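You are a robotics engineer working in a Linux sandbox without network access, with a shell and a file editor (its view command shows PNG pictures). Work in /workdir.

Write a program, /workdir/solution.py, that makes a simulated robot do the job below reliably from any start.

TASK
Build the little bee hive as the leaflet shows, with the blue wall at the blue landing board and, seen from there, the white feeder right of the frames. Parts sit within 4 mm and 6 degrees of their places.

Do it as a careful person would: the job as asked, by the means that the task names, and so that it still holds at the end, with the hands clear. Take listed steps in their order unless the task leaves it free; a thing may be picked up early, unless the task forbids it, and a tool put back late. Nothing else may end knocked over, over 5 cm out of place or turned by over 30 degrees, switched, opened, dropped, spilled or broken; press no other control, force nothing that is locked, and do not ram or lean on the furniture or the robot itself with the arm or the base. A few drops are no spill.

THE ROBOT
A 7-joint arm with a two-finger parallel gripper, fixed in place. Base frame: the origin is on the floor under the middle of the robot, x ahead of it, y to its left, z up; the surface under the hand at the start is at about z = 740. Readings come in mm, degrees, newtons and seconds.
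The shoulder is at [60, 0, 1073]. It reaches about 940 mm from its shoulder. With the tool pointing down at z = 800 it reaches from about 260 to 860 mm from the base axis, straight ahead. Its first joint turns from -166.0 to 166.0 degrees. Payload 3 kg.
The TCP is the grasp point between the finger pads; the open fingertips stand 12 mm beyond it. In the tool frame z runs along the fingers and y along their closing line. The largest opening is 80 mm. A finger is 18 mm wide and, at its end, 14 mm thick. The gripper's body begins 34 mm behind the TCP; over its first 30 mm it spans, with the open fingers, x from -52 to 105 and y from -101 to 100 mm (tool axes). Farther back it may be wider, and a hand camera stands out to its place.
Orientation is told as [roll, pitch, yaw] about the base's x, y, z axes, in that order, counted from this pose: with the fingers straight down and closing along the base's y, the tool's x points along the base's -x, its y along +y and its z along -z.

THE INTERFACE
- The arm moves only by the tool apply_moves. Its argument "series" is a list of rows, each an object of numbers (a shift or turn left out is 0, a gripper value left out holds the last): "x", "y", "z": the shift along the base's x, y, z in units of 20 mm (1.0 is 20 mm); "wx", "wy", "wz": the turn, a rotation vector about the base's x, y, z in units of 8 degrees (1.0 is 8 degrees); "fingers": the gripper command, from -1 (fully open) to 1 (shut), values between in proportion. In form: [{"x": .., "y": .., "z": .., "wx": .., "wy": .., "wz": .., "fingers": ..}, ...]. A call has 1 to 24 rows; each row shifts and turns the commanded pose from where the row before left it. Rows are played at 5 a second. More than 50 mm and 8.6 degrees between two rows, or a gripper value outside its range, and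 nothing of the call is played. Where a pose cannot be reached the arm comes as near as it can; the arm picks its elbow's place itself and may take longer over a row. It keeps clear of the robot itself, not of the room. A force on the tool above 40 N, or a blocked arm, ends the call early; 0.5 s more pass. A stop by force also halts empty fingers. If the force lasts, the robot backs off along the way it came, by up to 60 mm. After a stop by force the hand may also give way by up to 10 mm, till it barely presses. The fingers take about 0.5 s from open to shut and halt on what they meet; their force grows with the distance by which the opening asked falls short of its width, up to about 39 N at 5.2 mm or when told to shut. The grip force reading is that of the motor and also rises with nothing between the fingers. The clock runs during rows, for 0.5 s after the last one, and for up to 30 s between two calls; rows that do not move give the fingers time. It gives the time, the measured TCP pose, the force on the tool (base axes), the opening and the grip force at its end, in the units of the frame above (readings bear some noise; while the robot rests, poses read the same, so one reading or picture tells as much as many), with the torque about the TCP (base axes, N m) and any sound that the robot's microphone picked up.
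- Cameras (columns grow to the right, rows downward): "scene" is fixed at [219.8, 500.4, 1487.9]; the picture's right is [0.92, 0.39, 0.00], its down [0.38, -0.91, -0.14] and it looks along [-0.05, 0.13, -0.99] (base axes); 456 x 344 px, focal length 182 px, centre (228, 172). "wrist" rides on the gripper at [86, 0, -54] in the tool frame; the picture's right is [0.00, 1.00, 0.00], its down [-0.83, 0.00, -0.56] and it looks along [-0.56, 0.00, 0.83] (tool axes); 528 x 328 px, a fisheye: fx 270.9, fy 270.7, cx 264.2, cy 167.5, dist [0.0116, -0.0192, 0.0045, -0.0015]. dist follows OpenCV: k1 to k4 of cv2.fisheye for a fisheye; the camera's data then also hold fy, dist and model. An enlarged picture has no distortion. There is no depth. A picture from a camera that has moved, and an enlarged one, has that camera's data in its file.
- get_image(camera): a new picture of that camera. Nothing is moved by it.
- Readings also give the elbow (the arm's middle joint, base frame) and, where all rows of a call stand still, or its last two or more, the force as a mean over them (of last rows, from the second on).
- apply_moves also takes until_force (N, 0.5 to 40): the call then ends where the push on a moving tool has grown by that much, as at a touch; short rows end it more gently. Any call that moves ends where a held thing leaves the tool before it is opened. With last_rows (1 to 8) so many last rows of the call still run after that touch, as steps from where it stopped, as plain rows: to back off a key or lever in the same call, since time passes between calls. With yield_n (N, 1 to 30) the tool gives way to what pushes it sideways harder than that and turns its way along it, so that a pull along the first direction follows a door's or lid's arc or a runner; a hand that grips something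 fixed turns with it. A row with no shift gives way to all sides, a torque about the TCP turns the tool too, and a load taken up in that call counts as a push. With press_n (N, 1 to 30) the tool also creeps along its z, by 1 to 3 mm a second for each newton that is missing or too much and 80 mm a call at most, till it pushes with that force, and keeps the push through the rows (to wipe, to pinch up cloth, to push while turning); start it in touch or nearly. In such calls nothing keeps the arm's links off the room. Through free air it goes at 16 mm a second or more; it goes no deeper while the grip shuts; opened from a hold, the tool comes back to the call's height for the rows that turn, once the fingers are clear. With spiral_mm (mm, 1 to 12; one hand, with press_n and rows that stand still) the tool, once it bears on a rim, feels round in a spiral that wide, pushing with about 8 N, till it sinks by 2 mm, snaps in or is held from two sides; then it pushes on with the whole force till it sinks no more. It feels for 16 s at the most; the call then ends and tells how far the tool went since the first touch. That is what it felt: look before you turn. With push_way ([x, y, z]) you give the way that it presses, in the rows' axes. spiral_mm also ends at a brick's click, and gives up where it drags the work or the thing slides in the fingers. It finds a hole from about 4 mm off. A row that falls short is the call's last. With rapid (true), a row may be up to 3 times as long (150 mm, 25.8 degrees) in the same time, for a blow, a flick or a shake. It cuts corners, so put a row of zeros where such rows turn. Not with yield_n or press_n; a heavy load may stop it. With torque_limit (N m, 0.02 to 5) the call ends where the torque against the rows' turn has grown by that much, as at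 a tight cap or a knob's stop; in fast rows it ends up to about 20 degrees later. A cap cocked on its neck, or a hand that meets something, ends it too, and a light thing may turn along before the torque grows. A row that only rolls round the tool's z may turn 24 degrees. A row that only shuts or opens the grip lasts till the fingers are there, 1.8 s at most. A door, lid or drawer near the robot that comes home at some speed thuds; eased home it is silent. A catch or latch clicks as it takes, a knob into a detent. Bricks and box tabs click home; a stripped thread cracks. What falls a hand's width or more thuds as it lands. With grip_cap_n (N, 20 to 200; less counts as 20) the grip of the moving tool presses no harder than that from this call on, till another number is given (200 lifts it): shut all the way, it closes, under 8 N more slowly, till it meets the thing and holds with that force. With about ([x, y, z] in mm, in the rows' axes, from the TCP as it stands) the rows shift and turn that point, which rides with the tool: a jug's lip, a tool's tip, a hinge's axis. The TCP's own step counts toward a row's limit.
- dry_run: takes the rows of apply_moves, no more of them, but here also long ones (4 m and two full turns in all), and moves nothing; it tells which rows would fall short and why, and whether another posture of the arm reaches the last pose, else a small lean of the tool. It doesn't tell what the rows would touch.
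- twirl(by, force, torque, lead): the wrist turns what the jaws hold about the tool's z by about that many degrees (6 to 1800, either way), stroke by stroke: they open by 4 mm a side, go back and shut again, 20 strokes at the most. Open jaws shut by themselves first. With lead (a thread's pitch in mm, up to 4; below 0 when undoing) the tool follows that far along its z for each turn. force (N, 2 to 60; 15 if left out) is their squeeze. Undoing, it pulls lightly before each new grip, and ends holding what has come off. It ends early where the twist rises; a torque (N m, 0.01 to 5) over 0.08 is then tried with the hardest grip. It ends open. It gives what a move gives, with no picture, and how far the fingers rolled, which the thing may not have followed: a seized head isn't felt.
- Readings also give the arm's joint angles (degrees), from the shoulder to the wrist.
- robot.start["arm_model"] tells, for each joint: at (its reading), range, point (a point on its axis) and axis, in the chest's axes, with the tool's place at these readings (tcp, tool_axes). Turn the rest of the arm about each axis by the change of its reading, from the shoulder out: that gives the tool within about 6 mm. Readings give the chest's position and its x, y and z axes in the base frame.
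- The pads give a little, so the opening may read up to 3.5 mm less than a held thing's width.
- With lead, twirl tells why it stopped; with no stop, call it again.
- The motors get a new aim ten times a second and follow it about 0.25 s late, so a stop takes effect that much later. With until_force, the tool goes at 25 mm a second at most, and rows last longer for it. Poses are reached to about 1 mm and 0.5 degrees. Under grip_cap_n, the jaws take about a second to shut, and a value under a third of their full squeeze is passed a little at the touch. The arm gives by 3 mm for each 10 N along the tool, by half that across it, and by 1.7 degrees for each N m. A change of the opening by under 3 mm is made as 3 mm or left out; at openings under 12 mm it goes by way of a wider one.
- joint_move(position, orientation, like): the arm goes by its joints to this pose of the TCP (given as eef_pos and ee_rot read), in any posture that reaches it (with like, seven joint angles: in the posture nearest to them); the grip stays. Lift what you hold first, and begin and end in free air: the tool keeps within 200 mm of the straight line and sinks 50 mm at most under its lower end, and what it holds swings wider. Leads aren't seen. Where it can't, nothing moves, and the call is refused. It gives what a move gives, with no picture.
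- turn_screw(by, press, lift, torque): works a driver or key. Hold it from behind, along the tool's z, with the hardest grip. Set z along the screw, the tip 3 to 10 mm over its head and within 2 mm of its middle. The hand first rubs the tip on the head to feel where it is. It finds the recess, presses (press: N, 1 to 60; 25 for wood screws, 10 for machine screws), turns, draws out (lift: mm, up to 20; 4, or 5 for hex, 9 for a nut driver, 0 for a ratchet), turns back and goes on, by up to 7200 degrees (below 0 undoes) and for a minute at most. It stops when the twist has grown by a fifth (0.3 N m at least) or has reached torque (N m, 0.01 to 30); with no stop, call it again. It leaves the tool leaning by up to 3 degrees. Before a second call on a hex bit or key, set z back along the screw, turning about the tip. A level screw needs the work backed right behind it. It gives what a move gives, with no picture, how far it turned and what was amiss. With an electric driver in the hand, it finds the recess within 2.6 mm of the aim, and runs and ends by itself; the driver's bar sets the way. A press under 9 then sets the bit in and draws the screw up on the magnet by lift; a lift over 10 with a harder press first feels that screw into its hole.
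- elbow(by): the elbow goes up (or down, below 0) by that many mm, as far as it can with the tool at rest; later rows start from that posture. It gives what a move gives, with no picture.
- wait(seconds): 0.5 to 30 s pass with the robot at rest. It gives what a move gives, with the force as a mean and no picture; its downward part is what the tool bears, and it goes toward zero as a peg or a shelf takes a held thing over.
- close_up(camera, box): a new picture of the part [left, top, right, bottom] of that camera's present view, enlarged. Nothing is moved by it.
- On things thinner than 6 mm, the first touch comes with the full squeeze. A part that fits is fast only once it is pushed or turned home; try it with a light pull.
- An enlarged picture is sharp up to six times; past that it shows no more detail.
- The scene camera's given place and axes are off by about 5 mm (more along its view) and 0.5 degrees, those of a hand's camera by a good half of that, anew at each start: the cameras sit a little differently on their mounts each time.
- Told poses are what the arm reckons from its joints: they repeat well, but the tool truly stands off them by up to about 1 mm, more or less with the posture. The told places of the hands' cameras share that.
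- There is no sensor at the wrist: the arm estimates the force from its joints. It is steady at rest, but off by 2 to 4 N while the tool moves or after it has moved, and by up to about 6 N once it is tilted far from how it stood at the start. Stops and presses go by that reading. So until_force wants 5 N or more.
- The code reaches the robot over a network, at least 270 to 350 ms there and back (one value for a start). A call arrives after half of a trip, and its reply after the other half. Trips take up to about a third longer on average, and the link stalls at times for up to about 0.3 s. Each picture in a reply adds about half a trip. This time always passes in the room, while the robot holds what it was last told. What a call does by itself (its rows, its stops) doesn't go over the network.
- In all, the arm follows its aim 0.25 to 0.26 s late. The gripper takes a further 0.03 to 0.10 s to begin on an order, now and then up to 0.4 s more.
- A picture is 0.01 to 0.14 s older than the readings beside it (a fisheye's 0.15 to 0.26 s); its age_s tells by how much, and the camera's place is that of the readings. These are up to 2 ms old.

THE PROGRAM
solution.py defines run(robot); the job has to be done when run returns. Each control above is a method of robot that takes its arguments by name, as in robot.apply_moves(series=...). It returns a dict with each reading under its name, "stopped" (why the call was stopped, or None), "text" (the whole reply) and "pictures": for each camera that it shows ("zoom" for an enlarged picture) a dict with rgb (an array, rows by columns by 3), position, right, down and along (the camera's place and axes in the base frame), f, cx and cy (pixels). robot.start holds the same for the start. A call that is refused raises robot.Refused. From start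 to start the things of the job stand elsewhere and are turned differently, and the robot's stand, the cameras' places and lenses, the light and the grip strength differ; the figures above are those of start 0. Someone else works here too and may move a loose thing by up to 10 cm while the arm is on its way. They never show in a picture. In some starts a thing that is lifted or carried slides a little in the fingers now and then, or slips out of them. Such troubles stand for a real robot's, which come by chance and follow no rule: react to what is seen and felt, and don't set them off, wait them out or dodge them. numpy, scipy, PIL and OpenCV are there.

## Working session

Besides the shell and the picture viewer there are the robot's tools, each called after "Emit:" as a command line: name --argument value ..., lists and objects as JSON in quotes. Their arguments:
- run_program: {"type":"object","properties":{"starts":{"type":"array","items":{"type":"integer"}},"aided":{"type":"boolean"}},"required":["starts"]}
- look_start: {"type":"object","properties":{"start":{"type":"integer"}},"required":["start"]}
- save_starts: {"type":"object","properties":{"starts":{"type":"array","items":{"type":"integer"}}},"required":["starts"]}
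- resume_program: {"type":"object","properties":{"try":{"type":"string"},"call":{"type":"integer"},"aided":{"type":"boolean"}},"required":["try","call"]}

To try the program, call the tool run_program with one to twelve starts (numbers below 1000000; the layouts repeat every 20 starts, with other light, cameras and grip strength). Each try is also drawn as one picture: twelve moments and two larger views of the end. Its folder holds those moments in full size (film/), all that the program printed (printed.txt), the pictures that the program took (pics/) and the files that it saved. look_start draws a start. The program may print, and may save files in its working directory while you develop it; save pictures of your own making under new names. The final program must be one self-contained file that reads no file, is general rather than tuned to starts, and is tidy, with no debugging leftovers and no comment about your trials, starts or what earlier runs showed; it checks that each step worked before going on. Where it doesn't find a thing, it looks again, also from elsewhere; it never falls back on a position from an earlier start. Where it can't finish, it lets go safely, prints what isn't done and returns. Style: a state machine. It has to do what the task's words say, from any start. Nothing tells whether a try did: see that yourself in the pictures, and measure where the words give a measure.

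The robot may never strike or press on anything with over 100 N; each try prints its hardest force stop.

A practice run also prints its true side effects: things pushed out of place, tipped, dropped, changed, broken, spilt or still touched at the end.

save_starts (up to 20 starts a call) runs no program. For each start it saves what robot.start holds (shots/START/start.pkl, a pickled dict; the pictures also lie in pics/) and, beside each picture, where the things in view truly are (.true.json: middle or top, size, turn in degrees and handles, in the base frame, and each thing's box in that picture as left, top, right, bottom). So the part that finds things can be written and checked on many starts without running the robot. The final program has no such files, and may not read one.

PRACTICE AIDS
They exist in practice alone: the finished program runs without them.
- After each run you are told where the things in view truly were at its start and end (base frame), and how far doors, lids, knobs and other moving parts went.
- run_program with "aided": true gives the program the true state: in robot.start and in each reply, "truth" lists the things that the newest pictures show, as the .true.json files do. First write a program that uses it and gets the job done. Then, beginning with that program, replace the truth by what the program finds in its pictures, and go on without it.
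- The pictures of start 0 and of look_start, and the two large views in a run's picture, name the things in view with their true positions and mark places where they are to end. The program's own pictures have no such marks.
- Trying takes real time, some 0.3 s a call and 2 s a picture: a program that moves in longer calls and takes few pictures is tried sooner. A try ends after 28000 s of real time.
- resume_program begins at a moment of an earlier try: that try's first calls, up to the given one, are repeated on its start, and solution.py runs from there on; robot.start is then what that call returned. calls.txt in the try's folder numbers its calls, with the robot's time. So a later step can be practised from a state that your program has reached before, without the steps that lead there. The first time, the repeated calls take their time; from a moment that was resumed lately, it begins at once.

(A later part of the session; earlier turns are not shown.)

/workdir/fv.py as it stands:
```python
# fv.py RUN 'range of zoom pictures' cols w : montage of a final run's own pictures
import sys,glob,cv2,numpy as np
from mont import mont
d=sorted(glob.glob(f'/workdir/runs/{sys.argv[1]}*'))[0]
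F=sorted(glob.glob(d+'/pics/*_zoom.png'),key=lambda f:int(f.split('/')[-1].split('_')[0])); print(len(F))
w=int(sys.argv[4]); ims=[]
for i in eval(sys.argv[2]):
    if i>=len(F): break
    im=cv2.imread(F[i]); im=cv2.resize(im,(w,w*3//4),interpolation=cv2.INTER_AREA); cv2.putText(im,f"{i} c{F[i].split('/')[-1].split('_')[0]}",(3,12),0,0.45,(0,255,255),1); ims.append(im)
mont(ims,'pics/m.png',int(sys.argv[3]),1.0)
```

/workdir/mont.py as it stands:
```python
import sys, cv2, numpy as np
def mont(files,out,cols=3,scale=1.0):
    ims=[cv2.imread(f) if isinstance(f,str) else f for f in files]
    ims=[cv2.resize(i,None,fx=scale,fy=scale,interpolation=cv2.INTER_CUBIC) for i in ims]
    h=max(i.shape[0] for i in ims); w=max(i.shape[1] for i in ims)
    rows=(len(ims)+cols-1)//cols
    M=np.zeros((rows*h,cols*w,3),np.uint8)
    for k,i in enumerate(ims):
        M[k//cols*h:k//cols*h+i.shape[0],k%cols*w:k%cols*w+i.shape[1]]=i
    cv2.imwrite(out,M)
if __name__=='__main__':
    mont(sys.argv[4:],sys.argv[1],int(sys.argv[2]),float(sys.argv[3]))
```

View /workdir/pics/m.png

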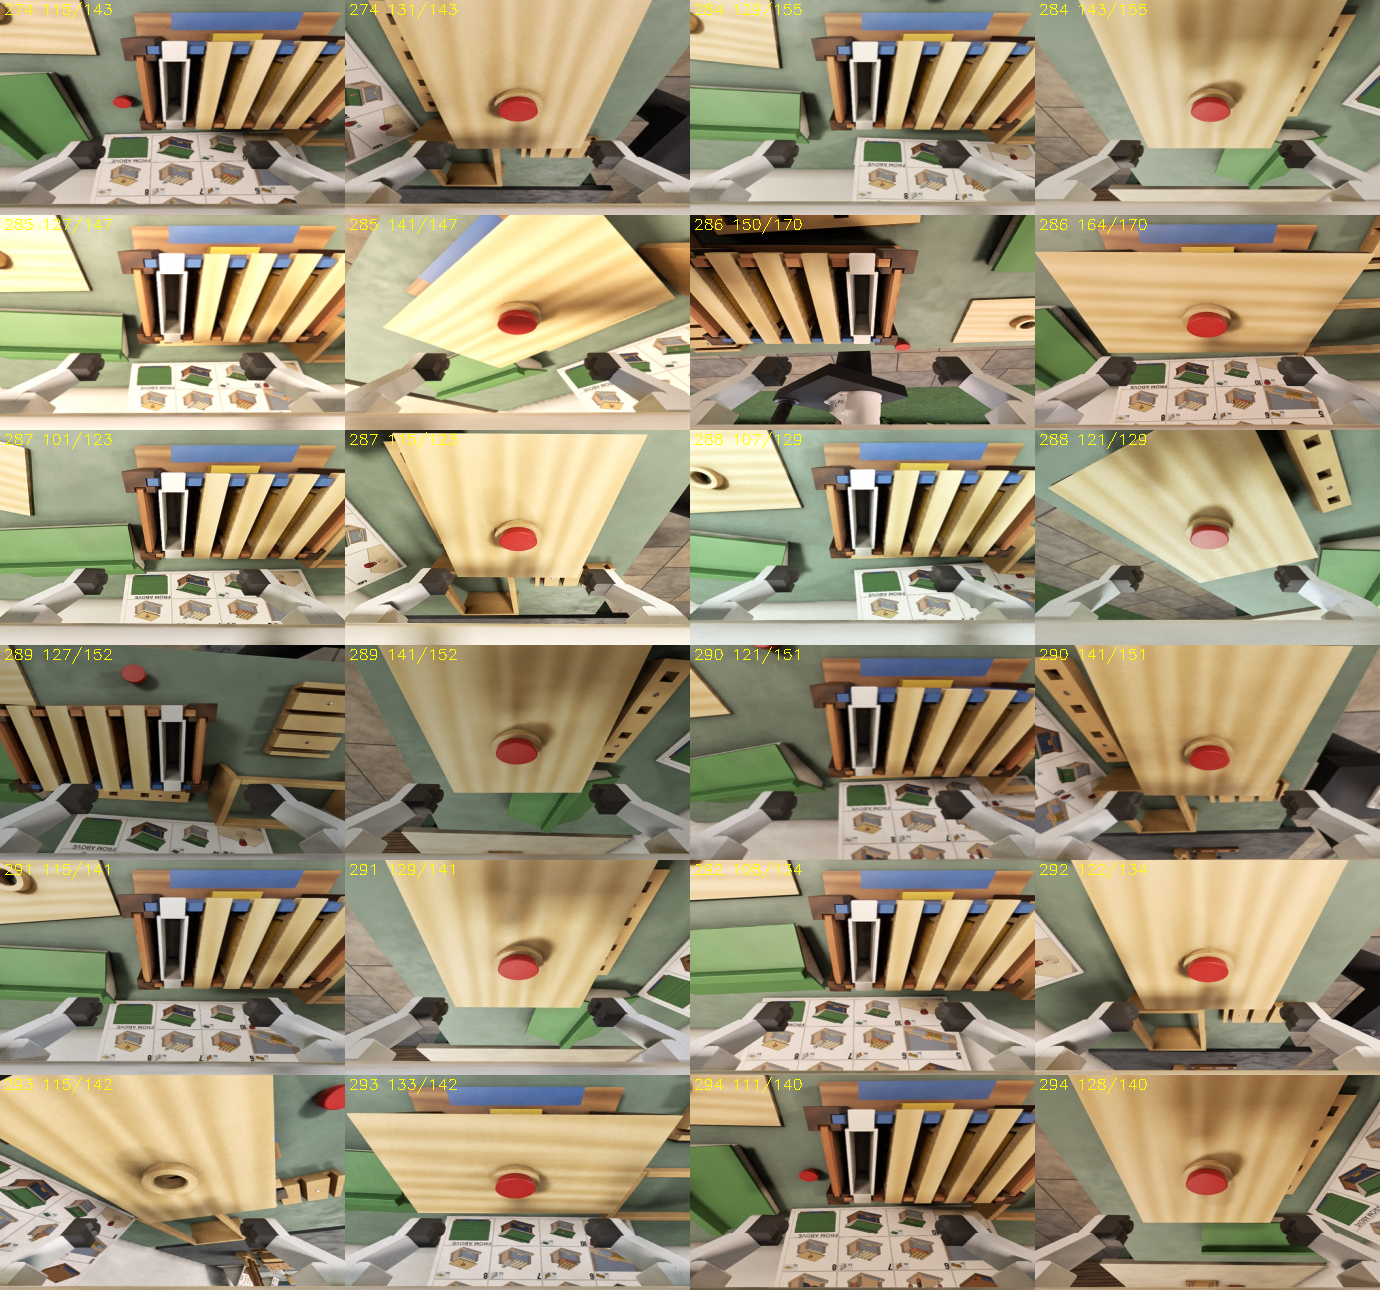

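```bash
cd /workdir && python fv.py 085_start293 '[110,115,124,133]' 4 345; head -32 solution.py; grep -n -i -E "debug|trial|start [0-9]|pickle|open\(|truth|TODO:" solution.py | grep -v reopen; cmp solution.py final_085.py && echo identical
```

```text
142
"""Builds the little bee hive: posts, walls, entrance block, frames, feeder, crown board, plug, roof.

Lengths are in mm, angles in degrees, poses are 4 x 4 matrices in the robot's base frame.
"""
import copy
import itertools
from collections import Counter, namedtuple

import cv2
import numpy as np
from scipy.spatial import ConvexHull
from scipy.spatial.transform import Rotation

UP = np.array([0.0, 0.0, 1.0])


# ---------------------------------------------------------------- poses and solids

def pose(x=0.0, y=0.0, z=0.0, yaw=0.0, pitch=0.0, roll=0.0):
    (cz, cy, cx), (sz, sy, sx) = np.cos(np.radians([yaw, pitch, roll])), np.sin(np.radians([yaw, pitch, roll]))
    return np.array([[cz * cy, cz * sy * sx - sz * cx, cz * sy * cx + sz * sx, x],
                     [sz * cy, sz * sy * sx + cz * cx, sz * sy * cx - cz * sx, y],
                     [-sy, cy * sx, cy * cx, z],
                     [0.0, 0.0, 0.0, 1.0]])


def inv(T):
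    out = np.eye(4)
    out[:3, :3] = T[:3, :3].T
    out[:3, 3] = -T[:3, :3].T @ T[:3, 3]
    return out

identical
```

View /workdir/pics/m.png

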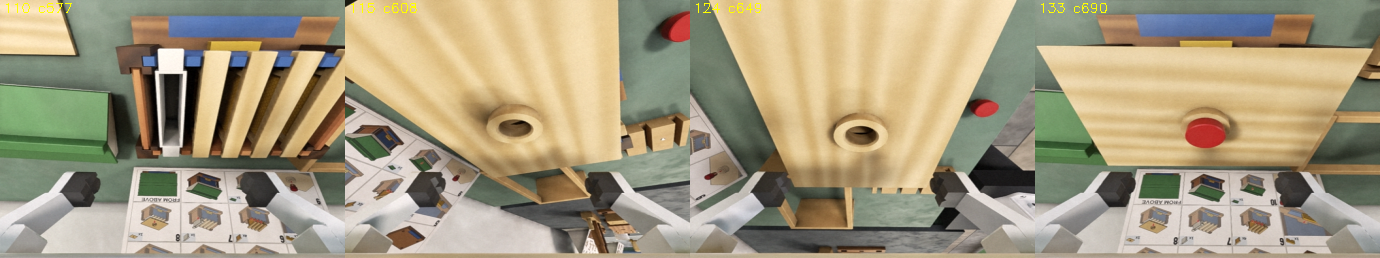

